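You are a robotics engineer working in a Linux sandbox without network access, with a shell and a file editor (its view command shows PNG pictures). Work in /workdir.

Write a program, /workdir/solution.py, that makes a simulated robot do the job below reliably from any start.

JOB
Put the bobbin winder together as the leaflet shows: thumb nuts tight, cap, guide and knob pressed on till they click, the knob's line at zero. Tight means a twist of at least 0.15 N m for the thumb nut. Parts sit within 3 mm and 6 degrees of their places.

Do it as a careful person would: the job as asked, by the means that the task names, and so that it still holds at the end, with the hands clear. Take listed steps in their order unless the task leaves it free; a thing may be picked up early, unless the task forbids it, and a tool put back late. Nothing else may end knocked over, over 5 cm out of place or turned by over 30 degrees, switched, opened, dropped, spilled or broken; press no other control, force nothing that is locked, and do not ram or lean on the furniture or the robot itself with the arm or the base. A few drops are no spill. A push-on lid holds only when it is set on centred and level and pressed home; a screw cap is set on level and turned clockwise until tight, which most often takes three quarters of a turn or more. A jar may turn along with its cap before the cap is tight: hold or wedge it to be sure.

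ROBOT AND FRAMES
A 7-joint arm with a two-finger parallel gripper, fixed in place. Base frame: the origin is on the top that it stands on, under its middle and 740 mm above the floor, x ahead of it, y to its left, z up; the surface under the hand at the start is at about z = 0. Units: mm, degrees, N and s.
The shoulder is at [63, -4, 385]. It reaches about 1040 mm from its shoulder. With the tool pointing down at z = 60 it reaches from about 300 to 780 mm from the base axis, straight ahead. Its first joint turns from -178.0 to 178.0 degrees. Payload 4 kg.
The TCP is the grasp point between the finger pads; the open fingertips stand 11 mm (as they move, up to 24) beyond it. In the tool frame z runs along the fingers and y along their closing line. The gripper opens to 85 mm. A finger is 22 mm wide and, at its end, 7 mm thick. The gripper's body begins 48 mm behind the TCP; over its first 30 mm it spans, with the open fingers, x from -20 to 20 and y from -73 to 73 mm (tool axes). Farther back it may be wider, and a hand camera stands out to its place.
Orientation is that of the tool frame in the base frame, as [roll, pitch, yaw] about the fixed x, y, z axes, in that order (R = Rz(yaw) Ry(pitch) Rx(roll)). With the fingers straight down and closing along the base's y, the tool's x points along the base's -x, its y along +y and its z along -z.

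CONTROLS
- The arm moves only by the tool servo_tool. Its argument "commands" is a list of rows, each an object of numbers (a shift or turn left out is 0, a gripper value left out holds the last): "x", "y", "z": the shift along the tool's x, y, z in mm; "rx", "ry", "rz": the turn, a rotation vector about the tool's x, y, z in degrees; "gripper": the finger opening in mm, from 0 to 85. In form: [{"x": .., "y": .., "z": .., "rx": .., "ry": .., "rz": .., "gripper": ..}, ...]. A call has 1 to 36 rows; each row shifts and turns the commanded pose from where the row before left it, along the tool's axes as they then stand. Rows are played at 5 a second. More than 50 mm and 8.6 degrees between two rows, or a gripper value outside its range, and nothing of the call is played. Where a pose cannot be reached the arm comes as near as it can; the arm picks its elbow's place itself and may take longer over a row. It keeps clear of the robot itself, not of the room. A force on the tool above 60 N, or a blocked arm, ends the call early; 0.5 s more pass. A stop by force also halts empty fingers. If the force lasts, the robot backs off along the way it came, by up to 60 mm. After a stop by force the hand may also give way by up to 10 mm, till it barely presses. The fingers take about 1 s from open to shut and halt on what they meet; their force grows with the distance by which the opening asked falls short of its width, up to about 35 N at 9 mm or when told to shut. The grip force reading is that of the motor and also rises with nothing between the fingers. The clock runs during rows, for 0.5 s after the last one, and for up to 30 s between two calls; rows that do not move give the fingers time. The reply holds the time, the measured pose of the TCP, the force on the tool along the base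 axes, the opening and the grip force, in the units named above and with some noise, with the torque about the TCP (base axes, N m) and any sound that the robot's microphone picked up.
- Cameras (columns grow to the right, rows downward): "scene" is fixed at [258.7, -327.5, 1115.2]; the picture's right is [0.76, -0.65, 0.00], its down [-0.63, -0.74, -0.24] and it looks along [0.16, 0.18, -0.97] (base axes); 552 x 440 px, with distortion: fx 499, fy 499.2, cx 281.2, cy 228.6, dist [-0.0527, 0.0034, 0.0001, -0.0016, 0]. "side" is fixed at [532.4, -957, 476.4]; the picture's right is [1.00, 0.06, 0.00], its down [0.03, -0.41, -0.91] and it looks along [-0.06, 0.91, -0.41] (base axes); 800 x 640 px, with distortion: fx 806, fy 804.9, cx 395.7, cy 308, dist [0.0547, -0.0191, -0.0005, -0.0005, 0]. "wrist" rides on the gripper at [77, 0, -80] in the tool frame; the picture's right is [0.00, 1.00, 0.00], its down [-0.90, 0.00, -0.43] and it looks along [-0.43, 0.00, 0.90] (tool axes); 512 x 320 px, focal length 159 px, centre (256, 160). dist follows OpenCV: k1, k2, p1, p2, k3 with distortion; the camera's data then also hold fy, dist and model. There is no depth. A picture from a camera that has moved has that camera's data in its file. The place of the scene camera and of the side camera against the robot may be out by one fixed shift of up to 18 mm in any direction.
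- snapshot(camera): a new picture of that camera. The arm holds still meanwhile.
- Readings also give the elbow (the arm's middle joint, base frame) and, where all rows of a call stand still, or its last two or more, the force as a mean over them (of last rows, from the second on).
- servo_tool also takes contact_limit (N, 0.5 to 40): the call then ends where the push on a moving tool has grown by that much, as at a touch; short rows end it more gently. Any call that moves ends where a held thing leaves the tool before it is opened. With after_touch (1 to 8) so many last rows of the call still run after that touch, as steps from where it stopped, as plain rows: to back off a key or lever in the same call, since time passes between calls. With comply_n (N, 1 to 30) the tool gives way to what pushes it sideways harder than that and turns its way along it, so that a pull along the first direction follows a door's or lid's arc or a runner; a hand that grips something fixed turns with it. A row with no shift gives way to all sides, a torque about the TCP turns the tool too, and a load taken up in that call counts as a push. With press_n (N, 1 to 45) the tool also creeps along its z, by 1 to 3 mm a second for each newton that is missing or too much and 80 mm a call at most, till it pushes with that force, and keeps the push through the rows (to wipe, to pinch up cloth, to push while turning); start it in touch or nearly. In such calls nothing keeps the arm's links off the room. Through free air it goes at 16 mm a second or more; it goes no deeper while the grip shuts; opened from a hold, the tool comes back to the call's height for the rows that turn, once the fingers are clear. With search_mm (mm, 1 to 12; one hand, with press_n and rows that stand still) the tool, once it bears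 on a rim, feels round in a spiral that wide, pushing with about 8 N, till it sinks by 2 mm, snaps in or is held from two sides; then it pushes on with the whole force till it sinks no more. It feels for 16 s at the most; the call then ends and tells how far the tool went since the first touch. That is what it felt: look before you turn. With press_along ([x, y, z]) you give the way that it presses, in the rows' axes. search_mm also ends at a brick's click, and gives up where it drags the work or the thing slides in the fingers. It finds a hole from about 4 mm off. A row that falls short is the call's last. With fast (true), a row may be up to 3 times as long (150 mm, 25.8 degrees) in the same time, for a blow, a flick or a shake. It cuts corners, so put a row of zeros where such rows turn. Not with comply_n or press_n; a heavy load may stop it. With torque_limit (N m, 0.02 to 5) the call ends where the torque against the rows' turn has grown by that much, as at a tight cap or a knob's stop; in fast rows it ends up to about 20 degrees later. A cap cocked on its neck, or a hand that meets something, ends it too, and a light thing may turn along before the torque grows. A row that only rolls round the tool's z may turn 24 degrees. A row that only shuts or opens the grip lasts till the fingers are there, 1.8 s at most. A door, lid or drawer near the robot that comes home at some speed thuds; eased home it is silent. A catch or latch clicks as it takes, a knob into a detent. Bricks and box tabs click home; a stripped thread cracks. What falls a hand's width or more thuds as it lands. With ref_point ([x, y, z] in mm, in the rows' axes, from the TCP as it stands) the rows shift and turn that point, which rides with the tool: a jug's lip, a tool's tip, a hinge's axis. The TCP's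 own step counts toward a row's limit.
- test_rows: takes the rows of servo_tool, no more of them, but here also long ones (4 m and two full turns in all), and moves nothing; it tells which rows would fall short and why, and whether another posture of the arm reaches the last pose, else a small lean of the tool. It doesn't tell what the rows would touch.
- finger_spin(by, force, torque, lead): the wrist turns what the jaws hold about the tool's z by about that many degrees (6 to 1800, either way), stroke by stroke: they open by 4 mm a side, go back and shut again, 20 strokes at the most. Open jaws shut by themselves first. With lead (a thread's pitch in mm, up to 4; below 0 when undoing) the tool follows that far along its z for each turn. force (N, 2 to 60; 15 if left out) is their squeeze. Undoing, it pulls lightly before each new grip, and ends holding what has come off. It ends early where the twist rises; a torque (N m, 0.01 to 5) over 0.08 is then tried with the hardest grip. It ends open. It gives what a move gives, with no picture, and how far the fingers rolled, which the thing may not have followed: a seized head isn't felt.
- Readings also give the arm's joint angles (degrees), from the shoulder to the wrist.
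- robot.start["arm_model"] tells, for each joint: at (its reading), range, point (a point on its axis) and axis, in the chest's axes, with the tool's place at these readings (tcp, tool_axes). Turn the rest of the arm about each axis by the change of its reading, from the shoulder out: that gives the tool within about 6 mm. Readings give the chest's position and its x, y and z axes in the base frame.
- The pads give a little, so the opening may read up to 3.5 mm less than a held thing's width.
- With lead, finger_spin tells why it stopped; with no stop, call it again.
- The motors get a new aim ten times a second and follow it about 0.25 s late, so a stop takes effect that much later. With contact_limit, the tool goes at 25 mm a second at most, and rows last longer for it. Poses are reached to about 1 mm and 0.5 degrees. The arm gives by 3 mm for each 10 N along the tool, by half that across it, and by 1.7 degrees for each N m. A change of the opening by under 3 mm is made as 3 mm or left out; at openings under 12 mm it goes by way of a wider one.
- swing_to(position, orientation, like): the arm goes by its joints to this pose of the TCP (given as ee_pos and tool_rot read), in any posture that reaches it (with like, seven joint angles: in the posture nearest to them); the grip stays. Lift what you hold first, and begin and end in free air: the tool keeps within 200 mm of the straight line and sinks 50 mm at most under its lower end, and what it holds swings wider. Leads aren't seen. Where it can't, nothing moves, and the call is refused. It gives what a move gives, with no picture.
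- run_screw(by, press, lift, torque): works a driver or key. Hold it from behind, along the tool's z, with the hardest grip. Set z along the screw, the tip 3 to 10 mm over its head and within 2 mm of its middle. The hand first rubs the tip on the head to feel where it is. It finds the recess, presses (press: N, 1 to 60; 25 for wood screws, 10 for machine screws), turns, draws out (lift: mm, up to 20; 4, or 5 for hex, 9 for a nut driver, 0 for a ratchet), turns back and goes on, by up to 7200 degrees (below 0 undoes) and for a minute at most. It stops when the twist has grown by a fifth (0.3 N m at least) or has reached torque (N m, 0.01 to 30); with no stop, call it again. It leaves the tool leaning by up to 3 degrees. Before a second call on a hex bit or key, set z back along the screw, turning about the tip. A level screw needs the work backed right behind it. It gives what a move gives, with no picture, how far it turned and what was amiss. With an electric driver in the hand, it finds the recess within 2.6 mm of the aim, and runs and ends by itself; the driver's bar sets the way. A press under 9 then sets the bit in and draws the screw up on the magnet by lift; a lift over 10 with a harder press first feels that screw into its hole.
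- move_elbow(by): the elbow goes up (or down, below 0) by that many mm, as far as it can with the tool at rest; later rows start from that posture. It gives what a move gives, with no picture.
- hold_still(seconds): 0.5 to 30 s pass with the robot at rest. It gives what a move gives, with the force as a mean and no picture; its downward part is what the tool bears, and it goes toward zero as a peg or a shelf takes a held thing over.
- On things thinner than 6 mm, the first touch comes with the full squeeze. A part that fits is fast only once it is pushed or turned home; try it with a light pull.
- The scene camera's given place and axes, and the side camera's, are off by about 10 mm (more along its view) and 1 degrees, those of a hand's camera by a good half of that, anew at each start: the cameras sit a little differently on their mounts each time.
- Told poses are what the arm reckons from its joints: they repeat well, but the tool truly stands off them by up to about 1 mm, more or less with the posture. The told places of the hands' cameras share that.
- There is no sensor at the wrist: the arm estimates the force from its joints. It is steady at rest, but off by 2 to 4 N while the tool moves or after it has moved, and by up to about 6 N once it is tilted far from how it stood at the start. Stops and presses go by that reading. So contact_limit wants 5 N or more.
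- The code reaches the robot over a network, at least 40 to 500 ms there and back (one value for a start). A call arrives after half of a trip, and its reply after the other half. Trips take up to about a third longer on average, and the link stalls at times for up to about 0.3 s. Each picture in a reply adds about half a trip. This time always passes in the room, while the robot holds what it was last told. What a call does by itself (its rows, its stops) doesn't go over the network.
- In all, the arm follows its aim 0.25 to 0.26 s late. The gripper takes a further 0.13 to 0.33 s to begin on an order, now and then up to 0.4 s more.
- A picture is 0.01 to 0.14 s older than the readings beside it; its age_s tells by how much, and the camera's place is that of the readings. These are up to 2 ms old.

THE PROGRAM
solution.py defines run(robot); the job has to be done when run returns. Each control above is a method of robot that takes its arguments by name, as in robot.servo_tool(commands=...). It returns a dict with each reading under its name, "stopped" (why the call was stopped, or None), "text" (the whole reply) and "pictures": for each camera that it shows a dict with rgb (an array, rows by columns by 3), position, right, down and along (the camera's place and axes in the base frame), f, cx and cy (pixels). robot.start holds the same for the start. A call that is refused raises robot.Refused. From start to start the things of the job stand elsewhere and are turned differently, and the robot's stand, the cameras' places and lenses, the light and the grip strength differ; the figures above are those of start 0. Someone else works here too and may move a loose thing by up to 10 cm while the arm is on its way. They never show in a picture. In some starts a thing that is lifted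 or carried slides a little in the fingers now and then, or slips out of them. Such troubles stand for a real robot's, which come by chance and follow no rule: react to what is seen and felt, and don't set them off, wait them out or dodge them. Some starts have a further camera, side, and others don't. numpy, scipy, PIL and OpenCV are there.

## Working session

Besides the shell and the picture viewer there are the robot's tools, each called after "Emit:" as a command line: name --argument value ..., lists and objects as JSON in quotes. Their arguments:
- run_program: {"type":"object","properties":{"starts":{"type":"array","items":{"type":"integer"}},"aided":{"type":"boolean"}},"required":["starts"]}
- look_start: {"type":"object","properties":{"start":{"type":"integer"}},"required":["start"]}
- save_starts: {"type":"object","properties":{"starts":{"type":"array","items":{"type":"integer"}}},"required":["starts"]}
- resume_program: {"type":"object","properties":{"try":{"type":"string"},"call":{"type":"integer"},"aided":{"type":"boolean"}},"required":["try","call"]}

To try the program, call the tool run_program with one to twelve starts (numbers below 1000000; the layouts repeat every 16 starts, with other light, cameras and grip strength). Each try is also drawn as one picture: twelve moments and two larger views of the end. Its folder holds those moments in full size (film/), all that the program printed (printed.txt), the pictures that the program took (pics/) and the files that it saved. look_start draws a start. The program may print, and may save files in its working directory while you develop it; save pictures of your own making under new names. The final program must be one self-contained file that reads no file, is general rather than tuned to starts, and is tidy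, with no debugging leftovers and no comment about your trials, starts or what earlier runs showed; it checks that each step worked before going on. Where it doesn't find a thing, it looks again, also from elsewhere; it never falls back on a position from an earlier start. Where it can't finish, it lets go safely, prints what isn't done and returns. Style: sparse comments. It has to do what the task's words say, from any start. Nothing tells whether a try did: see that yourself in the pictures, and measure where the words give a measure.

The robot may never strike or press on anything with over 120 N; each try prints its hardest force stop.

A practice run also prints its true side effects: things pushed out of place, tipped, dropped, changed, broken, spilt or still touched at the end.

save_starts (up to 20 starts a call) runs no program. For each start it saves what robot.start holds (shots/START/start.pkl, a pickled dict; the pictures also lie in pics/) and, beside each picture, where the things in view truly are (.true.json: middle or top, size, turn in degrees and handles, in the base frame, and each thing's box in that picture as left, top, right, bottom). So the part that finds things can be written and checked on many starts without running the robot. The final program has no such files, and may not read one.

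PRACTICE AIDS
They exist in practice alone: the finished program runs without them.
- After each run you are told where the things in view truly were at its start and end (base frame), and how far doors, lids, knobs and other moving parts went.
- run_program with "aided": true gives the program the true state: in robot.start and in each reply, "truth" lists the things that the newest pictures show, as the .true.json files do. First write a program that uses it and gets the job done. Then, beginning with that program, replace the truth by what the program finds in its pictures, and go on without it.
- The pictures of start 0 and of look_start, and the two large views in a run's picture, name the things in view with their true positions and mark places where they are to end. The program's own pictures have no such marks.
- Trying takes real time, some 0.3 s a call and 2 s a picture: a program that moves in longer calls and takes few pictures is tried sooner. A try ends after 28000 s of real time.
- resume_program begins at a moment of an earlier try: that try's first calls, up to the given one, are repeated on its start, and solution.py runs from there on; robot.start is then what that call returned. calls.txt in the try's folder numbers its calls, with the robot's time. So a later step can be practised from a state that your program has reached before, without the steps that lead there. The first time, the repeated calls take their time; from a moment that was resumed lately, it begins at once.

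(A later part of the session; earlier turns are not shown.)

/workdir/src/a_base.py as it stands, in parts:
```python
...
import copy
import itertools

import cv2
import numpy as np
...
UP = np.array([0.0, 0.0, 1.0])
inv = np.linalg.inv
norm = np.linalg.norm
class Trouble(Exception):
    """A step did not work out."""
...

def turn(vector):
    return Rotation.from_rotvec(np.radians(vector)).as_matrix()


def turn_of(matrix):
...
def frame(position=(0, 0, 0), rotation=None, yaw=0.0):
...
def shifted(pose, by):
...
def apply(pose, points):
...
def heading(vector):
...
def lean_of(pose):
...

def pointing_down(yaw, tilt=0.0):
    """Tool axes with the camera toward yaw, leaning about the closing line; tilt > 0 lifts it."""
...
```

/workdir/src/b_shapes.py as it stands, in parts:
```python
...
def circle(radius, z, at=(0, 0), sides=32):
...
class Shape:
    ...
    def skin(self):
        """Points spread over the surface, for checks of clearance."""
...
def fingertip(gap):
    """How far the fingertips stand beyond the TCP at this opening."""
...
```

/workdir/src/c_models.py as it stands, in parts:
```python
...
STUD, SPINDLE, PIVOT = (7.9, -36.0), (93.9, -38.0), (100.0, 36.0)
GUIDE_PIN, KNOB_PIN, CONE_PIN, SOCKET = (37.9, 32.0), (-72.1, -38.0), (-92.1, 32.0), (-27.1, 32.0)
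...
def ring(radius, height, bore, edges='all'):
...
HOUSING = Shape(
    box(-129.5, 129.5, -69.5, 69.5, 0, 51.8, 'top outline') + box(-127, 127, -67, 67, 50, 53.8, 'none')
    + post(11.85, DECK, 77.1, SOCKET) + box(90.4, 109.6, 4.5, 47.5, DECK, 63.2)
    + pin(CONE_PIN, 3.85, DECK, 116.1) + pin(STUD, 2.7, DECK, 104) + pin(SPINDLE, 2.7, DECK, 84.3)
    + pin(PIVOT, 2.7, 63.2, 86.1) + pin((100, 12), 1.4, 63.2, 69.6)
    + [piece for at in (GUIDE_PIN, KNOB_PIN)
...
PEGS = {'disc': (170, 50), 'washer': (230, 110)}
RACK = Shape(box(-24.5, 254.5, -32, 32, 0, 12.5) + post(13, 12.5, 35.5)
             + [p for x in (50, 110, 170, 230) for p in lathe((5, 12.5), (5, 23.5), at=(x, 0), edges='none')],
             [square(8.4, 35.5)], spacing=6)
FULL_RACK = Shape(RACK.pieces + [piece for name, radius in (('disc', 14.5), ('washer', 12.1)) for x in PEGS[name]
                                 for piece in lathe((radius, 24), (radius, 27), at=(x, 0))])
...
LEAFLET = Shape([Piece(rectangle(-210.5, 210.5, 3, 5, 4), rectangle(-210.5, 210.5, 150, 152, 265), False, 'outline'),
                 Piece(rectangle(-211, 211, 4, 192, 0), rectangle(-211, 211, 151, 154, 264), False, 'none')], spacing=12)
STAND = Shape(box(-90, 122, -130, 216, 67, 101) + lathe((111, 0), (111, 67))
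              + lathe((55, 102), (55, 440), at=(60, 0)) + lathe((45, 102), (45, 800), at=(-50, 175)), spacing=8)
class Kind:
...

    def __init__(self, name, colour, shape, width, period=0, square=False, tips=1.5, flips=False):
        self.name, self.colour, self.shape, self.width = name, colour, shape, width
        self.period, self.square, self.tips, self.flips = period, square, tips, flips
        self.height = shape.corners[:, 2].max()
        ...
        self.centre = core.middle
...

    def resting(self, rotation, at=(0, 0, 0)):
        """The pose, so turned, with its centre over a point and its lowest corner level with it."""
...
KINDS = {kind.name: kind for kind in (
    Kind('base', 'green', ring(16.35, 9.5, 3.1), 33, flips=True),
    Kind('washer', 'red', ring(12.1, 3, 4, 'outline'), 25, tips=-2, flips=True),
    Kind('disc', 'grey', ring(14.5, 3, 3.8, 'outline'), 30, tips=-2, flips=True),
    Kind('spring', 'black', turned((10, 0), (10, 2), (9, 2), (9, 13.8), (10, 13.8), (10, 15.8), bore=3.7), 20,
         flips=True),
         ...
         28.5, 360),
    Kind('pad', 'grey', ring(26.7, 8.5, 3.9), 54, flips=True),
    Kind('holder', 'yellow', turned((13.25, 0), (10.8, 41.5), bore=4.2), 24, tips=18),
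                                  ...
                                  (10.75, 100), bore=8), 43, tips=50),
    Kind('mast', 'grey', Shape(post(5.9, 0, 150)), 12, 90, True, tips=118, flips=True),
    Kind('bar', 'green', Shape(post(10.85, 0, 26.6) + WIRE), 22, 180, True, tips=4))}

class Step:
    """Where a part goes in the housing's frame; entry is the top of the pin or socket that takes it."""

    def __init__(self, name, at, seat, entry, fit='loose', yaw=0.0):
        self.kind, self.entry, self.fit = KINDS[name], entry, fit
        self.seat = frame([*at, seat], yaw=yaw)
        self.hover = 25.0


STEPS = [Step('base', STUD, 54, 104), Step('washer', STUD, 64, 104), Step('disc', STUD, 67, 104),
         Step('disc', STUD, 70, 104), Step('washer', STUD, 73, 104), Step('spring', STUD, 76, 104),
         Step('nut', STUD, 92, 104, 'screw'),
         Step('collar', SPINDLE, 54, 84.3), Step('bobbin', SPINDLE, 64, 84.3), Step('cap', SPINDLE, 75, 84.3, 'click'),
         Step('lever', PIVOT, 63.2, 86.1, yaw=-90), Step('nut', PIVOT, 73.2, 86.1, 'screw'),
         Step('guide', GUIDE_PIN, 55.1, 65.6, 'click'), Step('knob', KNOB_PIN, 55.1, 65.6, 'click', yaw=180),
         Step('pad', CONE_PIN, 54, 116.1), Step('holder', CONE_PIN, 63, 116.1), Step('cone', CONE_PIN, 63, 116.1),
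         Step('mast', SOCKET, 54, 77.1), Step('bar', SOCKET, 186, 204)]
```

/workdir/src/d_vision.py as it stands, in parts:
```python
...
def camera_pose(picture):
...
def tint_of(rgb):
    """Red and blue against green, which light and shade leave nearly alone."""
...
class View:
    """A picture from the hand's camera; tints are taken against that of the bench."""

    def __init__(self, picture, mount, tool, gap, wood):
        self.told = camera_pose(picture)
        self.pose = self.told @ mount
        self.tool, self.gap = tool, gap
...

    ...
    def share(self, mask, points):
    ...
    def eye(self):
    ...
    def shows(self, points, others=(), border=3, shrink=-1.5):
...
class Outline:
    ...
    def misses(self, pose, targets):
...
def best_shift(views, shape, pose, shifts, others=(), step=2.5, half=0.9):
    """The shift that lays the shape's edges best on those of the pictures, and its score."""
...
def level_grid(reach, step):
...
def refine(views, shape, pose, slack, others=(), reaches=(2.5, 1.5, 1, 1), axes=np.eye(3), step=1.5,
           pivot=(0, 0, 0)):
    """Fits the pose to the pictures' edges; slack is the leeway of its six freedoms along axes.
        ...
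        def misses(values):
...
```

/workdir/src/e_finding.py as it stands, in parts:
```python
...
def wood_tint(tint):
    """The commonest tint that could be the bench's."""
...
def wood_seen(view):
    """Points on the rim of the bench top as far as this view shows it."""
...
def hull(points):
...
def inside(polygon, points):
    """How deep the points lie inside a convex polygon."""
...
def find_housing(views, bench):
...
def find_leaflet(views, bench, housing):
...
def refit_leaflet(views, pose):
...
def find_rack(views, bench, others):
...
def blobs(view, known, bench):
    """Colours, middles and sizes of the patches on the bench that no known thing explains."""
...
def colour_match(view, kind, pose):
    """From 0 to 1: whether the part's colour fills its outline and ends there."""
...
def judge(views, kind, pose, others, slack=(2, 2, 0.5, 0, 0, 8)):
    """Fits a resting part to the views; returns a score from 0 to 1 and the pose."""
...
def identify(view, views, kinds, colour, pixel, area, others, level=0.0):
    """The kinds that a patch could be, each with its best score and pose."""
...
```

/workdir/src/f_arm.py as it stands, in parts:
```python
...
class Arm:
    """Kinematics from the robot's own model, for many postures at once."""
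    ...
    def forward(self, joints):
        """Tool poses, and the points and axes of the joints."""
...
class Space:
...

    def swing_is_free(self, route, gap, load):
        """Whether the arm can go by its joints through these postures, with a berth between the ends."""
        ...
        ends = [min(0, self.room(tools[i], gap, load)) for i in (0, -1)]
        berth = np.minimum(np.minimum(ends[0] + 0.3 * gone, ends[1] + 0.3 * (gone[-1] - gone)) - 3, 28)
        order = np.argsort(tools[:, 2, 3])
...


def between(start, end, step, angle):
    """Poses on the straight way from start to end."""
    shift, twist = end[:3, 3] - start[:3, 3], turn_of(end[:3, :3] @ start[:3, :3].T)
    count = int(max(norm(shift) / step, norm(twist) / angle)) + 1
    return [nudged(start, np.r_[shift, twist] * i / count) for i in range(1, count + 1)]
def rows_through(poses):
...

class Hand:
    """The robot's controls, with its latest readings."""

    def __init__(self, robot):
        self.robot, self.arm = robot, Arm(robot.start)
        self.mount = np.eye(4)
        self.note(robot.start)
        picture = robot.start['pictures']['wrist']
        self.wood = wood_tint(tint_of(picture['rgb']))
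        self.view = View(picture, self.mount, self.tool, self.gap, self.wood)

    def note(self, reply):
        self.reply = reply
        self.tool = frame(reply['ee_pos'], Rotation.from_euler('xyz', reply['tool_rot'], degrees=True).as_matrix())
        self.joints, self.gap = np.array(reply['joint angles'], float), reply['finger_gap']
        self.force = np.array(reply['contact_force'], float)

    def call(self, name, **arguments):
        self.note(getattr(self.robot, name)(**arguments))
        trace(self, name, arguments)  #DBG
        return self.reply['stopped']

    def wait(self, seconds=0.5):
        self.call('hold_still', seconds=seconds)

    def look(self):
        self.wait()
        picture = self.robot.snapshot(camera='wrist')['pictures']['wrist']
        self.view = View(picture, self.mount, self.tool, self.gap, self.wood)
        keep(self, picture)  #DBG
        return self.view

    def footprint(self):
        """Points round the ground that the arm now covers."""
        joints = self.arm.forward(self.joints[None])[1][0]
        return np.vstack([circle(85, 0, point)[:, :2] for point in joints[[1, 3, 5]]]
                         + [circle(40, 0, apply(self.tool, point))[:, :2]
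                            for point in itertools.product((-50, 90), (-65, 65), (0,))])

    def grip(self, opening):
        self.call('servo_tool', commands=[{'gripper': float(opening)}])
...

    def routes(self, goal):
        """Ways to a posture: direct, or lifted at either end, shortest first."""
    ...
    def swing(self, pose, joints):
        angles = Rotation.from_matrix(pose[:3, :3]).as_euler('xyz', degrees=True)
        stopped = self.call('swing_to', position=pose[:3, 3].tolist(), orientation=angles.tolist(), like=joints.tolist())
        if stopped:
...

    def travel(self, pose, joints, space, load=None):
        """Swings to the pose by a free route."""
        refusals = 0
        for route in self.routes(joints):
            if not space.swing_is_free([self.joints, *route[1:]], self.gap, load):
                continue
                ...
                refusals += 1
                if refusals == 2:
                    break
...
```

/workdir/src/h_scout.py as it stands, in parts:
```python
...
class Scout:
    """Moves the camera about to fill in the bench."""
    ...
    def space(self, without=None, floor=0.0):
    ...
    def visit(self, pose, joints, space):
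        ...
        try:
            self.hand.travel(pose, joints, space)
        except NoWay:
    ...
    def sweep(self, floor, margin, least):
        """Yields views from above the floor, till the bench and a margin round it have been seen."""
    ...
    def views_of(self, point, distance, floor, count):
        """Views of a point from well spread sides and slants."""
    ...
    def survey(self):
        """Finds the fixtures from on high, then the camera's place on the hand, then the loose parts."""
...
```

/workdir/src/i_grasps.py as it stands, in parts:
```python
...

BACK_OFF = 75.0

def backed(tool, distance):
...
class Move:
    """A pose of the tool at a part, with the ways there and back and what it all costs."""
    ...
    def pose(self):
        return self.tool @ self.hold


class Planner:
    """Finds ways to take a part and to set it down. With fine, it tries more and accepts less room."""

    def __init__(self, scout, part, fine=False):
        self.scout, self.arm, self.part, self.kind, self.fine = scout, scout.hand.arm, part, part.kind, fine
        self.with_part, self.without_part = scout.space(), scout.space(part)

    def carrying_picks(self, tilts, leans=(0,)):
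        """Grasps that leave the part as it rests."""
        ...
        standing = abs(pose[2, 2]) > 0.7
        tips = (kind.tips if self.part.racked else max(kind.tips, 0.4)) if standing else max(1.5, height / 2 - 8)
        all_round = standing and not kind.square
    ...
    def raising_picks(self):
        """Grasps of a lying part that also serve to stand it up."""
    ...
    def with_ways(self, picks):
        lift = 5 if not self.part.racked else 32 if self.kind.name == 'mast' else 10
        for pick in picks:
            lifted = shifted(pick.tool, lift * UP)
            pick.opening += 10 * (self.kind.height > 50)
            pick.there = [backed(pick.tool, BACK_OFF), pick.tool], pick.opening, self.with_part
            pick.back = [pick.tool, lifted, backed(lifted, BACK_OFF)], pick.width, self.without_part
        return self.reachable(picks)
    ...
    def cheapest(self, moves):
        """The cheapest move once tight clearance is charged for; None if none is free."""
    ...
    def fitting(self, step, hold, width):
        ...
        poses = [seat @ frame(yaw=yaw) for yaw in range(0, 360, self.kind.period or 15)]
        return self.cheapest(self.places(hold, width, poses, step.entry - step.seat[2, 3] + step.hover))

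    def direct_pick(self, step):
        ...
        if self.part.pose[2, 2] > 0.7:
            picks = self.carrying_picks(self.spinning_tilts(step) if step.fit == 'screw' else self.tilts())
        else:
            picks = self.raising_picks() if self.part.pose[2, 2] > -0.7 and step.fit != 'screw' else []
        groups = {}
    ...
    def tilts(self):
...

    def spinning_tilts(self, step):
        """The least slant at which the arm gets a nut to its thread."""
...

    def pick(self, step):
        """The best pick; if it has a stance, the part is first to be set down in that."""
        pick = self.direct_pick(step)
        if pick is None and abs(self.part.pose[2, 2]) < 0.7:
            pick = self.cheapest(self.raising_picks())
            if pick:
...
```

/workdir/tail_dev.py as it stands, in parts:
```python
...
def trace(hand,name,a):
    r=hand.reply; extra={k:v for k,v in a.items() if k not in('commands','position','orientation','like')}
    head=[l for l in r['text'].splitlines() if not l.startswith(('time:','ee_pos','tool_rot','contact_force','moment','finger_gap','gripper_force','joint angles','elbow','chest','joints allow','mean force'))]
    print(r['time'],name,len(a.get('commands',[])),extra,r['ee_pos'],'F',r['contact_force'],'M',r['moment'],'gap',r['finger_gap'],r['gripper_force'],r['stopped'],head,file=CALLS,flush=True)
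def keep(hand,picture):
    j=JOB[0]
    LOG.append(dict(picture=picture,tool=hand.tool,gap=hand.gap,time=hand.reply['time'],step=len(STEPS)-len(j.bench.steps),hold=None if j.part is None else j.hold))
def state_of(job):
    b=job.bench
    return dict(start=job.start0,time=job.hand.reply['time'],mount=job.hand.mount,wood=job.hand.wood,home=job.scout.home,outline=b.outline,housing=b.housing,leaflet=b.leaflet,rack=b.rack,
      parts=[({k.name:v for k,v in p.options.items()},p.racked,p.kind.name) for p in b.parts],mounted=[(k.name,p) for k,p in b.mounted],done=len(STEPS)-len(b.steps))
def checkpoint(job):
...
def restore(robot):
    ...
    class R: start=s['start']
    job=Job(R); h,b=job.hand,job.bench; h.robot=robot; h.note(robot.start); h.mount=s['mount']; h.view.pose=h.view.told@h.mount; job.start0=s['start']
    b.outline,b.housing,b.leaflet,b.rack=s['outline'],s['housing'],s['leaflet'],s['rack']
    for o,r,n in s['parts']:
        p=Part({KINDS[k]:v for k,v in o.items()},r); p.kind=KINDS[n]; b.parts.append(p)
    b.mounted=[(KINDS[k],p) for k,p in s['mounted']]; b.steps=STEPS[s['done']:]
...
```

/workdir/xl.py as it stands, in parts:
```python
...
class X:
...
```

```bash
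cd /workdir && cp -r src src_old1 && python - <<'EOF'
import re
def sub(f,a,b,n=1):
    s=open(f).read(); assert a in s,(f,a); open(f,'w').write(s.replace(a,b) if n==0 else s.replace(a,b,n))
sub('src/a_base.py','''def turn(vector):''','''class Lost(Trouble):
    """The part has left the fingers."""


def turn(vector):''')
sub('src/a_base.py','''def pointing_down(''','''def apart(a, b, point=(0, 0, 0)):
    """How far one of their points lies apart in two poses, and how far they are turned apart."""
    return norm(apply(a, point) - apply(b, point)), norm(turn_of(inv(a) @ b))


def pointing_down(''')
# models
f='src/c_models.py'
sub(f,"25, tips=-2, flips=True)","24.5, tips=-4.5, flips=True)")
sub(f,"30, tips=-2, flips=True)","30, tips=-4.5, flips=True)")
sub(f,"ring(26.7, 8.5, 3.9), 54, flips=True)","ring(26.7, 8.5, 4.6), 53.5, flips=True, soft=True)")
sub(f,"tips=1.5, flips=False):","tips=1.5, flips=False, soft=False):")
sub(f,"self.period, self.square, self.tips, self.flips = period, square, tips, flips","self.period, self.square, self.tips, self.flips, self.soft = period, square, tips, flips, soft")
sub(f,"12, 90, True, tips=118","12, 90, True, tips=105")
s=open(f).read(); s=s[:s.index('class Step:')]+'''class Step:
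    """Where a part goes in the housing's frame.

    entry: the top of the pin or socket that takes it. key: the top of a second pin that sets its turn.
    """

    def __init__(self, name, at, seat, entry, fit='loose', yaw=0.0, key=None):
        self.kind, self.entry, self.fit = KINDS[name], entry, fit
        self.seat, self.height = frame([*at, seat], yaw=yaw), seat
        self.threaded = entry - 4.5 if key is None else key - 3


STEPS = [Step('base', STUD, 54, 104), Step('washer', STUD, 64, 104), Step('disc', STUD, 67, 104),
         Step('disc', STUD, 70, 104), Step('washer', STUD, 73, 104), Step('spring', STUD, 76, 104),
         Step('nut', STUD, 92, 104, 'screw'),
         Step('collar', SPINDLE, 54, 84.3), Step('bobbin', SPINDLE, 64, 84.3), Step('cap', SPINDLE, 75, 84.3, 'click'),
         Step('lever', PIVOT, 63.8, 86.1, yaw=-90, key=69.6), Step('nut', PIVOT, 73.8, 86.1, 'screw'),
         Step('guide', GUIDE_PIN, 55, 65.6, 'click'), Step('knob', KNOB_PIN, 55, 65.6, 'click', yaw=180),
         Step('pad', CONE_PIN, 54, 116.1), Step('holder', CONE_PIN, 63, 116.1), Step('cone', CONE_PIN, 63, 116.1),
         Step('mast', SOCKET, 54, 77.1), Step('bar', SOCKET, 186, 204)]
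'''
open(f,'w').write(s)
# vision
f='src/d_vision.py'
sub(f,'''    def __init__(self, picture, mount, tool, gap, wood):
        self.told = camera_pose(picture)
''','''    def __init__(self, picture, camera, mount, tool, gap, wood):
        self.told = tool @ camera
''')
s=open(f).read()+'''

def track(views, shape, pose, others, least):
    """Fits a big thing that stands on the bench, seeking ever wider if it has moved; None if that fails."""
    middle = frame(shape.middle)
    grain = views[0].grain(apply(pose, shape.middle))
    for reach, spacing, swing in ((0, 1, 0), (16, 2, 3), (120, 5, 30)):
        guesses = [best_shift(views, shape, pose @ middle @ frame(yaw=yaw) @ inv(middle), level_grid(reach, spacing),
                              others, 2 + spacing, max(0.6 * spacing / grain, 0.9)) for yaw in range(-swing, swing + 1, 3)]
        found = max(guesses, key=lambda guess: guess[1])[0]
        if reach:
            found = refine(views, shape, found, (4, 4, 0, 0, 0, 2), others, (4, 3, 2), step=3, pivot=shape.middle)[0]
        found, quality = refine(views, shape, found, (1.5, 1.5, 0.6, 0, 0, 0.5), others, step=2, pivot=shape.middle)
        print('   track', len(shape.pieces), reach, round(quality, 2), (found - pose)[:3, 3].round(1), turn_of(inv(pose) @ found)[2].round(2))  #DBG
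        if quality > least:
            return found
    return None
'''
open(f,'w').write(s)
# arm
f='src/f_arm.py'
s=open(f).read()
a=s.index('class Hand:'); b=s.index('    def routes(self, goal):')
s=s[:a]+'''class Hand:
    """The robot's controls, with its latest readings."""

    def __init__(self, robot):
        self.robot, self.arm = robot, Arm(robot.start)
        self.holding, self.clicked = None, False
        self.note(robot.start)
        picture = robot.start['pictures']['wrist']
        self.aim, self.camera, self.mount = self.tool, inv(self.tool) @ camera_pose(picture), np.eye(4)
        self.wood = wood_tint(tint_of(picture['rgb']))
        self.view = View(picture, self.camera, self.mount, self.tool, self.gap, self.wood)

    def note(self, reply):
        self.reply = reply
        self.tool = frame(reply['ee_pos'], Rotation.from_euler('xyz', reply['tool_rot'], degrees=True).as_matrix())
        self.joints, self.gap = np.array(reply['joint angles'], float), reply['finger_gap']
        self.clicked |= bool(re.search(r'heard:.*(snap|click)', reply['text']))

    def call(self, name, aim=None, **arguments):
        """Runs a control and returns why it stopped early, or None; aim is the pose that it asks for."""
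        self.note(getattr(self.robot, name)(**arguments))
        trace(self, name, arguments)  #DBG
        stopped = self.reply['stopped']
        # The arm lands with some scatter, which is not to be carried into the next rows.
        near = aim is not None and not stopped and apart(aim, self.tool)[0] < 1.5
        self.aim = between(aim, self.tool, np.inf, np.inf, 2)[0] if near else self.tool
        if self.holding and ('left the tool' in str(stopped) or self.gap < 0.5 * self.holding):
            self.holding = None
            raise Lost('the part slipped out of the fingers')
        return stopped

    def wait(self, seconds=0.5):
        self.call('hold_still', self.aim, seconds=seconds)

    def look(self):
        self.wait()
        picture = self.robot.snapshot(camera='wrist')['pictures']['wrist']
        self.view = View(picture, self.camera, self.mount, self.tool, self.gap, self.wood)
        keep(self, picture)  #DBG
        return self.view

    def footprint(self):
        """Points round the ground that the arm now covers."""
        joints = self.arm.forward(self.joints[None])[1][0]
        return np.vstack([circle(85, 0, point)[:, :2] for point in joints[[1, 3, 5]]]
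                         + [circle(40, 0, apply(self.tool, point))[:, :2]
                            for point in itertools.product((-50, 90), (-65, 65), (0,))])

    def grip(self, opening):
        self.holding = None
        self.call('servo_tool', self.aim, commands=[{'gripper': float(opening)}])

    def glide(self, *poses, step=25.0, **limits):
        """Moves on straight lines through the poses; returns why it stopped early, or None."""
        path = [self.aim]
        for pose in poses:
            path += between(path[-1], pose, step, 6)
        for first in range(0, len(path) - 1, 36):
            leg = path[first:first + 37]
            stopped = self.call('servo_tool', leg[-1], commands=rows_through(leg), **limits)
            if stopped:
                return stopped
        return None

    def press_down(self, force, seconds):
        self.call('servo_tool', commands=[{}] * int(5 * seconds), press_n=force, press_along=(-self.tool[2, :3]).tolist())

'''+s[b:]
s=s.replace('''def between(start, end, step, angle):''','''def between(start, end, step, angle, least=1):''').replace("count = int(max(norm(shift) / step, norm(twist) / angle)) + 1","count = max(int(max(norm(shift) / step, norm(twist) / angle)) + 1, least)")
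s=s.replace("def swing_is_free(self, route, gap, load):","def swing_is_free(self, route, gap, load, widest):").replace("- 3, 28)","- 3, widest)")
s=s.replace('''        refusals = 0
        for route in self.routes(joints):
            if not space.swing_is_free([self.joints, *route[1:]], self.gap, load):''','''        refusals = 0
        for berth, route in itertools.product(berths, self.routes(joints)):
            if not space.swing_is_free([self.joints, *route[1:]], self.gap, load, berth):''').replace("def travel(self, pose, joints, space, load=None):","def travel(self, pose, joints, space, load=None, berths=(28, 14, 5)):").replace("if refusals == 2:","if refusals == 4:")
s=s.replace("stopped = self.call('swing_to', position=pose[:3, 3].tolist(), orientation=angles.tolist(), like=joints.tolist())","stopped = self.call('swing_to', pose, position=pose[:3, 3].tolist(), orientation=angles.tolist(),\n                            like=joints.tolist())")
open(f,'w').write(s)
sub('src/a_base.py','import itertools\n','import itertools\nimport re\n')
sub('src/h_scout.py',"self.hand.travel(pose, joints, space)","self.hand.travel(pose, joints, space, berths=(28, 14))")
EOF
cat > src/g_bench.py <<'EOF'
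# ---------------------------------------------------------------- what is where

class Part:
    """A loose thing, with a score and a pose for each kind that it could be.

    It stands on 'nothing' but a flat top, on the 'rack', or on its 'pin'.
    """

    def __init__(self, options, on='nothing'):
        self.options, self.on = options, on
        self.kind = max(options, key=lambda kind: options[kind][0])
        self.fast, self.misses = False, []

    @property
    def score(self):
        return self.options[self.kind][0]

    @property
    def pose(self):
        return self.options[self.kind][1]

    @property
    def centre(self):
        return apply(self.pose, self.kind.centre)

    def put(self, pose, on):
        self.options, self.on = {self.kind: (0.8, pose)}, on


class Bench:
    """The bench and the things on it, as last seen."""

    def __init__(self):
        self.outline = self.housing = self.leaflet = self.rack = None
        self.parts, self.mounted, self.steps = [], [], list(STEPS)

    def widen(self, views):
        known = [] if self.outline is None else [self.outline]
        self.outline = hull(np.vstack(known + [wood_seen(view) for view in views]))

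    def find_fixtures(self, views):
        self.housing = find_housing(views, self.outline)
        if self.housing is not None:
            self.leaflet = find_leaflet(views, self.outline, self.housing)
            self.rack = None
            self.rack = find_rack(views, self.outline, self.fixtures())
        if any(pose is None for pose in (self.housing, self.leaflet, self.rack)):
            return False
        self.parts = [Part({KINDS[name]: (0.8, self.rack @ frame([x, 0, 24]))}, 'rack') for name in PEGS for x in PEGS[name]]
        self.parts.append(Part({KINDS['mast']: (0.8, self.rack @ frame([0, 0, 13.5]))}, 'rack'))
        return True

    def refit_fixtures(self, views):
        self.leaflet = refit_leaflet(views, self.leaflet)
        near = sorted(views, key=lambda view: norm(view.eye - apply(self.rack, [115, 0, 0])))[:4]
        others = [(HOUSING, self.housing), (LEAFLET, self.leaflet)]
        rack = best_shift(near, FULL_RACK, self.rack, level_grid(14, 2), others, half=1.2)[0]
        self.move_rack(refine(near, FULL_RACK, rack, (3, 3, 0, 0, 0, 2), others, (3, 2, 1.5, 1), step=2.5)[0])

    def move_rack(self, pose):
        for part in self.parts:
            if part.on == 'rack':
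                part.put(pose @ inv(self.rack) @ part.pose, 'rack')
        self.rack = pose

    def track_rack(self, views):
        others = [(shape, pose) for shape, pose in self.things() if shape is not RACK]
        pose = track(views, RACK, self.rack, others, 0.35)
        if pose is not None:
            self.move_rack(shifted(pose, -pose[2, 3] * UP))

    def track_housing(self, views, held=()):
        others = [(shape, pose) for shape, pose in self.things() if shape is not HOUSING]
        pose = track(views, HOUSING, shifted(self.housing, -self.housing[2, 3] * UP), others + list(held), 0.55)
        if pose is None:
            raise Trouble('the housing is not where it was')
        self.housing = pose

    def fixtures(self):
        things = [(STAND, np.eye(4)), (HOUSING, self.housing), (LEAFLET, self.leaflet), (RACK, self.rack)]
        return ([(shape, pose) for shape, pose in things if pose is not None]
                + [(kind.shape, self.housing @ pose) for kind, pose in self.mounted])

    def things(self, without=None):
        return self.fixtures() + [(part.kind.shape, part.pose) for part in self.parts
                                  if part is not without and part.on != 'hand']

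    def free_spots(self, foot, near, without):
        """Clear places on the bench within easy reach, best first."""
        spots = level_grid(640, 30) + foot
        spots = spots[(norm(spots - foot, axis=1) > 300) & (inside(self.outline, spots) > 90)]
        taken = np.vstack([apply(pose, shape.skin()[::5])[:, :2] for shape, pose in self.things(without)])
        clear = cKDTree(taken).query(spots[:, :2])[0]
        merit = np.minimum(clear, 130) - 0.05 * norm(spots - near, axis=1) - 0.15 * abs(norm(spots - foot, axis=1) - 470)
        chosen = []
        for index in np.argsort(-merit):
            if clear[index] > 45 and all(norm(spots[index] - spot) > 70 for spot in chosen):
                chosen.append(spots[index])
        return chosen

    def scan(self, views):
        """Brings the loose parts up to date with these views."""
        for part in [part for part in self.parts if part.on == 'nothing']:
            core = apply(part.pose, part.kind.core)
            seen = [view for view in views if view.shows(core, self.things(part), 6, 0).all()]
            view = min(seen, key=lambda view: norm(view.eye - part.centre), default=None)
            if view and view.grain(part.centre) < 2.5 and view.share(view.wood, core) > 0.6:
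                print('   gone', part.kind.name, part.centre.round())  #DBG
                self.parts.remove(part)
        wanted = [step.kind for step in self.steps]
        placed = [part.kind for part in self.parts if part.on != 'nothing']
        kinds = [kind for kind in KINDS.values() if wanted.count(kind) > placed.count(kind)]
        for view in views:
            sure = [part for part in self.parts if part.on != 'nothing' or part.score > 0.55 or part.kind.name == 'cone']
            known = self.fixtures() + [(part.kind.shape, part.pose) for part in sure]
            for colour, pixel, area in blobs(view, known, self.outline):
                options = identify(view, views, kinds, colour, pixel, area, known)
                if options:
                    self.admit(Part(options))

    def admit(self, part):
        """Adds a part, or pools it with those already known at its place."""
        rivals = [other for other in self.parts
                  if norm(other.centre - part.centre) < 0.4 * (other.kind.width + part.kind.width) + 4]
        options = {}
        for kind, (score, pose) in itertools.chain(*(one.options.items() for one in [*rivals, part])):
            if score > options.get(kind, (0,))[0]:
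                options[kind] = score, pose
        best = Part(options)
        if best.score > 0.3 and all(other.on == 'nothing' for other in rivals):
            kept = rivals[0] if rivals else part
            if not rivals: print('   new', best.kind.name, round(best.score, 2), best.centre.round(), lean_of(best.pose).round())  #DBG
            kept.options, kept.kind = options, best.kind
            self.parts = [other for other in self.parts if other not in rivals] + [kept]

    def review(self, part, views):
        """Judges a part anew from closer views, and forgets it if it is not there."""
        if part.on == 'rack':
            self.track_rack(views)
        others = self.things(part)
        for kind, (_, pose) in list(part.options.items()):
            pose = best_shift(views, kind.shape, pose, level_grid(3 if kind.name == 'mast' else 6, 1), others)[0]
            part.options[kind] = judge(views, kind, pose, others, (2, 2, 0.5, 0, 0, 8))
        print('   review', {k.name: round(float(v[0]), 2) for k, v in part.options.items()}, part.centre.round(1))  #DBG
        # The mast mirrors what is round it; only the fingers can tell that it has left the rack.
        if part.on == 'rack' and part.kind.name == 'mast' and len(part.misses) < 2:
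            part.put(part.pose, 'rack')
        if max(score for score, _ in part.options.values()) < 0.2:
            self.parts.remove(part)

    def share_out(self):
        """The part for each of the steps still to do, or None where there is none."""
        wanted = [step.kind for step in self.steps]
        scores = np.array([[part.options.get(kind, (0,))[0] for part in self.parts] + [0] for kind in wanted])
        shares = [None] * len(wanted)
        for row, column in zip(*linear_sum_assignment(scores, maximize=True)):
            if scores[row, column] >= 0.2:
                shares[row] = self.parts[column]
                shares[row].kind = wanted[row]
        return shares

    def candidates(self):
        """The parts that suit the next step; one that is on its pin comes first."""
        parts = [part for part in self.share_out() if part and part.kind is self.steps[0].kind]
        return sorted(parts, key=lambda part: (part.on != 'pin', len(part.misses)))

    def mount(self, part):
        step = self.steps.pop(0)
        self.parts.remove(part)
        self.mounted.append((part.kind, frame(step.seat[:3, 3], yaw=heading((inv(self.housing) @ part.pose)[:, 0]))))
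EOF
python - <<'EOF'
def sub(f,a,b,n=1):
    s=open(f).read(); assert a in s,(f,a); open(f,'w').write(s.replace(a,b) if n==0 else s.replace(a,b,n))
f='/workdir/src/h_scout.py'
s=open(f).read()+'''
    def search(self, near=None):
        """Looks for the parts that are missing: round a point first, then all over the bench."""
        bench = self.bench
        for distance in () if near is None else (200, 300):
            if None in bench.share_out():
                bench.scan(self.views_of(near, distance, 110, 2))
        for floor in (110, 180):
            for view in self.sweep(floor, 0, 4) if None in bench.share_out() else ():
                bench.scan([view])
                if None not in bench.share_out():
                    return
'''
open(f,'w').write(s)
f='/workdir/src/i_grasps.py'
sub(f,"BACK_OFF = 75.0","BACK_OFF, HOVER = 75.0, 25.0")
sub(f,"(kind.tips if self.part.racked else max(kind.tips, 0.4))","(kind.tips if self.part.on == 'rack' else max(kind.tips, 0.4))")
sub(f,"lift = 5 if not self.part.racked else 32 if self.kind.name == 'mast' else 10","lift = 5 if self.part.on != 'rack' else 32 if self.kind.name == 'mast' else 10")
sub(f,'''            pick.opening += 10 * (self.kind.height > 50)
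''','''            pick.opening += 10 * (self.kind.height > 50)
            pick.cost += sum(2 * np.exp(-apart(pick.tool, missed)[1] / 25) for missed in self.part.misses)
''')
sub(f,"step.entry - step.seat[2, 3] + step.hover","step.entry - step.height + HOVER")
sub(f,'''            picks = self.carrying_picks(self.spinning_tilts(step) if step.fit == 'screw' else self.tilts())
        else:
            picks = self.raising_picks() if self.part.pose[2, 2] > -0.7 and step.fit != 'screw' else []''','''            picks = self.carrying_picks(self.tilts())
        else:
            picks = self.raising_picks() if self.part.pose[2, 2] > -0.7 else []''')
s=open(f).read(); a=s.index('    def spinning_tilts'); b=s.index('    def pick(self, step)')
s=s[:a]+'''    def spinning_pick(self):
        """A grasp of a nut on its thread, as nearly along it as the arm can."""
        kind, head = self.kind, apply(self.part.pose, [0, 0, 9])
        for slant in range(0, 13, 2):
            tools = [backed(frame(head, pointing_down(yaw, tilt)), fingertip(kind.width) - 6)
                     for yaw in range(0, 360, 15) for tilt in {slant, -slant}]
            pick = self.cheapest(self.with_ways([Move(tool, self.part.pose, kind.width) for tool in tools]))
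            if pick:
                return pick
        return None

'''+s[b:]
s=s.replace('''        """The best pick; if it has a stance, the part is first to be set down in that."""
''','''        """The best pick; if it has a stance, the part is first to be set down in that."""
        if self.part.on == 'pin':
            return self.spinning_pick() if step.fit == 'screw' else self.cheapest(self.carrying_picks(self.tilts()))
''')
open(f,'w').write(s)
EOF
cat > src/j_job.py <<'EOF'
# ---------------------------------------------------------------- the work

class Grasp:
    """A part between the fingers; hold is its pose in the tool's frame."""

    def __init__(self, hand, part, hold, width):
        self.hand, self.part, self.kind, self.width = hand, part, part.kind, width
        self.hold = self.taken = hold

    @property
    def pose(self):
        return self.hand.tool @ self.hold

    def measure(self, view):
        """Finds how the part now sits: as it was taken, unless it has clearly slid or swung."""
        kind, axes = self.kind, view.tool[:3, :3]
        pads = view.tool @ frame([0, 0, fingertip(self.width) - 5])

        def fitted(pose, slide, swing):
            return refine([view], kind.shape, pose, (1.2 * slide, 0.8, 0.7 * slide, 0.7, swing, 2), axes=axes,
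                          pivot=apply(inv(pose), pads[:3, 3]))

        pose, quality = fitted(view.tool @ self.taken, 1, 1)
        starts = [pads @ frame(rotation=turn([0, angle, 0])) @ inv(pads) @ pose for angle in range(-32, 33, 4)]
        if kind.period and not kind.square:
            starts += [pose @ frame(yaw=angle) for angle in range(-20, 21, 5)]
        shifts = level_grid(12, 1)[:, [0, 2, 1]] @ axes.T
        guesses = sorted((best_shift([view], kind.shape, start, shifts) for start in starts), key=lambda guess: -guess[1])
        slid, better = max((fitted(guess, 2, 3) for guess, _ in guesses[:4]), key=lambda fit: fit[1])
        off = lambda p: np.r_[apply(inv(view.tool) @ p, kind.centre) - apply(self.taken, kind.centre), turn_of(inv(view.tool) @ p @ inv(self.taken))].round(1)  #DBG
        print('   measure', round(quality, 2), off(pose), '|', round(better, 2), off(slid), 'SLID' * bool(better > quality + 0.08))  #DBG
        if better > quality + 0.08:
            pose, quality, self.taken = slid, better, inv(view.tool) @ slid
        self.hold = inv(view.tool) @ pose
        if kind.soft and quality * colour_match(view, kind, pose) < 0.1:
            raise Lost('the part is no longer seen between the fingers')


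class Job:
    """Takes the parts one by one and fits them."""
    PROBES = [(0, 0), (0, 0), (1.2, 0), (-1.2, 0), (0, 1.2), (0, -1.2), (2.2, 0), (-2.2, 0)]

    def __init__(self, robot):
        self.hand, self.bench = Hand(robot), Bench()
        self.scout = Scout(self.hand, self.bench)
        self.grasp, self.way_out, self.opening = None, [], 85.0

    def go(self, move):
        """Swings to where a move begins."""
        load = self.grasp and (self.grasp.kind.shape, self.grasp.hold)
        self.hand.travel(move.there[0][0], move.joints, self.scout.space(), load)

    def withdraw(self):
        way, self.way_out = self.way_out, []
        if way:
            self.hand.glide(*between(self.hand.aim, way[0], 10, np.inf)[:2], *way)

    def plan(self, part, method, *arguments):
        plans = (method(Planner(self.scout, part, fine), *arguments) for fine in (False, True))
        return next(filter(None, plans), None)

    def reach_for(self, step):
        """Brings the open hand over a part for this step; returns the part and how to take it."""
        hand, bench = self.hand, self.bench
        for _ in range(5):
            if not bench.candidates():
                self.scout.search()
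            if not bench.candidates():
                raise Trouble('it was not found')
            plans = ((part, self.plan(part, Planner.pick, step)) for part in bench.candidates())
            part, pick = next((plan for plan in plans if plan[1]), (bench.candidates()[0], None))
            planned = part.pose
            if pick is None:
                views = self.scout.views_of(part.centre, 200, 110, 2)
                bench.review(part, views)
                bench.scan(views)
                continue
            print(step.kind.name, 't', hand.reply['time'], part.on, part.centre.round(), 'lean', lean_of(part.pose).round(), 'tilt', np.degrees(np.arcsin(pick.tool[2, 0])).round(), 'cost', round(pick.cost, 1), 'stage' * (pick.stance is not None))  #DBG
            hand.grip(pick.opening)
            self.go(pick)
            views = [hand.look()]
            bench.review(part, views)
            bench.scan(views)
            if part in bench.candidates():
                moved, turned = apart(planned, part.pose, part.kind.centre)
                if moved < 8 and turned < 12:
                    return part, pick.carried(part.pose @ inv(planned))
        raise Trouble('there is no way to take it')

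    def take(self, part, pick):
        hand, kind, planned = self.hand, part.kind, part.pose
        self.way_out, self.opening = [pick.there[0][0]], pick.opening
        part.misses.append(pick.tool)
        views = [hand.view]
        if hand.glide(backed(pick.tool, BACK_OFF - 10), backed(pick.tool, 4), step=5, contact_limit=8):
            raise Trouble('the fingers met something')
        views.append(hand.look())
        score, pose = judge(views, kind, planned, self.bench.things(part), (2, 2, 0.6, 0, 0, 4))
        print('   near', round(score, 2), (pose[:3, 3] - planned[:3, 3]).round(1), pose[2, 3].round(1))  #DBG
        pick = pick.carried(pose @ inv(planned))
        hand.glide(pick.tool, step=1.5, contact_limit=8)
        hold = inv(hand.tool) @ pick.pose
        hand.grip(pick.width - 4.5 if kind.soft else 0)
        if not pick.width - 6 < hand.gap < pick.width + 2.5:
            raise Trouble('the part is not between the fingers')
        hand.holding = hand.gap
        part.misses.pop()
        part.put(pick.pose, 'hand')
        self.grasp = Grasp(hand, part, shifted(hold, [0, -apply(hold, pick.middle)[1], 0]), pick.width)
        self.way_out = pick.back[0][1:]

    def let_go(self, pose, on):
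        hand = self.hand
        self.grasp.part.put(pose, on)
        self.grasp, self.way_out = None, [backed(hand.tool, BACK_OFF)]
        hand.grip(self.opening)
        self.withdraw()

    def set_down(self, step, stance):
        hand, grasp = self.hand, self.grasp
        place = self.plan(grasp.part, Planner.staging, step, grasp.hold, grasp.width, stance)
        if place is None:
            raise Trouble('there is no place to set it down')
        self.go(place)
        grasp.measure(hand.look())
        self.opening = place.opening
        hand.glide(shifted(place.pose, 8 * UP) @ inv(grasp.hold), step=5, contact_limit=8)
        hand.glide(shifted(place.pose, -2 * UP) @ inv(grasp.hold), step=1, contact_limit=6)
        self.let_go(grasp.kind.resting(place.pose[:3, :3], apply(grasp.pose, grasp.kind.centre) * [1, 1, 0]), 'nothing')

    def sight(self, step):
        """Measures the held part and its seat in one picture; returns the pose of the seat."""
        view, grasp, bench = self.hand.look(), self.grasp, self.bench
        grasp.measure(view)
        held = [(grasp.kind.shape, grasp.pose)]
        bench.track_housing([view], held)
        return bench.housing @ step.seat

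    def hover(self, step):
        """Brings the held part over its pin; returns the move that fits it."""
        grasp = self.grasp
        for _ in range(3):
            hold, housing = grasp.hold, self.bench.housing
            place = self.plan(grasp.part, Planner.fitting, step, hold, grasp.width)
            if place is None:
                break
            self.go(place)
            self.sight(step)
            changes = np.array([apart(hold, grasp.hold), apart(housing, self.bench.housing)])
            if (changes < [4, 5]).all():
                return place
        raise Trouble('the part cannot be fitted as it is held')

    def thread(self, step):
        """Gets the held part on to its pin, or into its socket, and down to its seat."""
        hand, grasp = self.hand, self.grasp
        place = self.hover(step)
        seat = self.bench.housing @ step.seat
        yaw = heading((inv(seat) @ place.pose)[:, 0])
        yaw = round(yaw / step.kind.period) * step.kind.period if step.kind.period else yaw
        lowest = place.pose[2, 3] - seat[2, 3] + step.height
        self.opening = place.opening
        probes, twists = iter(self.PROBES), iter((0, 2.5, -2.5, 5, -5))
        probe, twist = next(probes), next(twists)

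        def at(height):
            aside = turn([0, 0, heading(hand.tool[:, 1]) + 90]) @ [*probe, 0]
            return shifted(seat @ frame((height - step.height) * UP, yaw=yaw + twist), aside) @ inv(grasp.hold)

        def height():
            return grasp.pose[2, 3] - seat[2, 3] + step.height

        hand.glide(at(step.entry + 9), step=5, contact_limit=8)
        while True:
            seat = self.sight(step)
            self.way_out = [at(step.entry + HOVER)]
            hand.glide(at(step.entry + 6), at(step.entry + 3), step=3, contact_limit=8)
            before = np.array(hand.reply['contact_force'])  #DBG
            stopped = hand.glide(at(step.threaded - 1), step=1.5, contact_limit=10)
            print('   enter', probe, twist, 'BLOCKED' * bool(stopped), round(height() - step.entry, 1), 'off', (inv(seat) @ grasp.pose)[:2, 3].round(1), 'dF', (turn([0, 0, -heading(hand.tool[:, 1]) - 90]) @ (hand.reply['contact_force'] - before)).round(1))  #DBG
            if not stopped or height() < step.threaded:
                break
            if height() > step.entry - 5:
                probe = next(probes, None)
            else:
                twist = next(twists, None)
            if probe is None or twist is None:
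                raise Trouble('the part does not go on')
            hand.glide(shifted(hand.tool, (step.entry + 9 - height()) * UP), step=4)
        probe = (0, 0) if step.fit == 'loose' and max(map(abs, probe)) > 2 else probe
        if step.fit != 'screw':
            for _ in range(2):
                if height() > lowest + 4:
                    hand.glide(at(lowest + 3), step=4, contact_limit=10)
        stopped = hand.glide(at(lowest - 1 if step.fit != 'screw' else step.entry - 8), step=1, contact_limit=6)
        print('   down', bool(stopped), round(height(), 1), 'want', round(lowest, 1))  #DBG
        return seat @ frame(yaw=yaw)

    def press_home(self, step):
        """Presses the held part on till it clicks."""
        hand, part = self.hand, self.grasp.part
        for force in (20, 30, 40):
            if not hand.clicked:
                hand.press_down(force, 3)
                print('   press', force, hand.clicked, self.grasp.pose[2, 3].round(1))  #DBG
        part.fast |= hand.clicked
        hand.glide(shifted(hand.tool, 0.08 * max(hand.reply['contact_force'][2], 0) * UP), step=1)

    def tighten(self):
        """Spins the held nut down till it takes the twist."""
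        hand, part = self.hand, self.grasp.part
        hand.holding = None
        for _ in range(6):
            stopped = hand.call('finger_spin', by=900, force=15, torque=0.25, lead=1.0)
            print('   spun', stopped, hand.tool[:3, 3], hand.reply['text'].splitlines()[-4:])  #DBG
            if stopped:
                part.fast = True
                return

    def inspect(self, part, step):
        """Looks at a part that was left on its pin; tells whether it is home."""
        bench, kind = self.bench, part.kind
        views = [self.hand.look()]
        bench.track_housing(views)
        seat = bench.housing @ step.seat
        yaw = heading((inv(seat) @ part.pose)[:, 0])
        others = bench.things(part)
        start = seat @ frame(yaw=yaw)
        score, pose = judge(views, kind, start, others, (0.5, 0.5, 2, 0, 0, 4))
        shifts = np.arange(-4, step.entry - step.height + 2, 0.5)[:, None] * UP
        high = judge(views, kind, best_shift(views, kind.shape, start, shifts, others)[0], others, (0.5, 0.5, 2, 0, 0, 4))
        if high[0] > score + 0.1:
            score, pose = high
        off = inv(seat) @ pose
        askew = abs((heading(off[:, 0]) + kind.period / 2) % kind.period - kind.period / 2) if kind.period else 0
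        print('   inspect', round(score, 2), off[:3, 3].round(1), round(askew, 1), '|', round(high[0], 2), (high[1] - seat)[2, 3].round(1), part.fast)  #DBG
        part.put(pose, 'pin')
        return off[2, 3] < 2.6 and askew < 4 and (part.fast or step.fit == 'loose')

    def advance(self, step):
        """Takes the part for this step and brings it one stage on."""
        hand = self.hand
        part, pick = self.reach_for(step)
        on_pin, hand.clicked = part.on == 'pin', False
        self.take(part, pick)
        if on_pin:
            pose = self.grasp.pose
            if step.fit == 'screw':
                self.tighten()
            elif step.fit == 'loose':
                seat = self.bench.housing @ step.seat
                hand.glide(shifted(hand.tool, (seat[2, 3] - pose[2, 3]) * UP), step=2, contact_limit=12)
        else:
            if hand.glide(self.way_out[0], step=4, contact_limit=15):
                raise Trouble('the part does not come away')
            self.withdraw()
            self.grasp.measure(hand.look())
            if pick.stance is not None:
                return self.set_down(step, pick.stance)
            pose = self.thread(step)
        if step.fit == 'click':
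            self.press_home(step)
        self.let_go(pose, 'pin')
        if self.inspect(part, step):
            self.bench.mount(part)

    def recover(self, trouble):
        """Gets the hand empty and into free air."""
        hand, bench, grasp = self.hand, self.bench, self.grasp
        if isinstance(trouble, Lost):
            bench.parts.remove(grasp.part)
            self.grasp, below = None, grasp.pose[:3, 3] * [1, 1, 0]
            self.withdraw()
            hand.grip(60)
            hand.wait(2)
            bench.scan([hand.look()])
            self.scout.search(below)
        elif grasp:
            self.withdraw()
            self.set_down(bench.steps[0], np.eye(3))
        else:
            hand.grip(self.opening)
            self.withdraw()

    def do(self, step):
        trouble = None
        for _ in range(12):
            checkpoint(self) if trouble is None else None  #DBG
            try:
                if trouble:
                    trouble = self.recover(trouble)
                else:
                    self.advance(step)
            except Trouble as error:
                print('   TROUBLE', self.hand.reply['time'], error)  #DBG
                trouble = error
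            if step not in self.bench.steps:
                return
        raise trouble or Trouble('it does not go home')

    def assemble(self):
        if self.bench.housing is None:
            self.scout.survey()
            self.scout.search()
        while self.bench.steps:
            self.do(self.bench.steps[0])


def run(robot):
    Job(robot).assemble()
EOF
python - <<'EOF'
def sub(f,a,b,n=1):
    s=open(f).read(); assert a in s,(f,a); open(f,'w').write(s.replace(a,b) if n==0 else s.replace(a,b,n))
f='/workdir/src/i_grasps.py'
sub(f,'''        return self.tool @ self.hold

''','''        return self.tool @ self.hold

    def carried(self, motion):
        """The same move at a part that has undergone this motion."""
        move = copy.copy(self)
        move.tool = motion @ self.tool
        move.there, move.back = (([motion @ pose for pose in way[0]], *way[1:]) for way in (self.there, self.back))
        return move

''')
sub('/workdir/src/j_job.py',"apply(hold, pick.middle)[1]","apply(hold, kind.shape.middle)[1]")
f='/workdir/tail_dev.py'
sub(f,"hold=None if j.part is None else j.hold","hold=None if j.grasp is None else j.grasp.hold")
sub(f,"p.racked,p.kind.name) for p","p.on,p.kind.name,p.fast) for p")
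sub(f,"for o,r,n in s['parts']:","for o,r,n,fast in s['parts']:")
sub(f,"p.kind=KINDS[n];","p.kind=KINDS[n]; p.fast=fast;")
sub(f,"h.note(robot.start);","h.note(robot.start); h.aim=h.tool;")
sub(f,"mount=job.hand.mount,","mount=job.hand.mount,camera=job.hand.camera,joints=job.hand.joints,tool=job.hand.tool,")
sub(f,"'elbow','chest','joints allow','mean force'))]","'elbow','chest','joints allow','mean force','stopped'))]")
sub(f,"r['stopped'],head,","str(r['stopped'])[:90],head,")
EOF
python build.py tail_dev.py
```

```text
1954 lines
```

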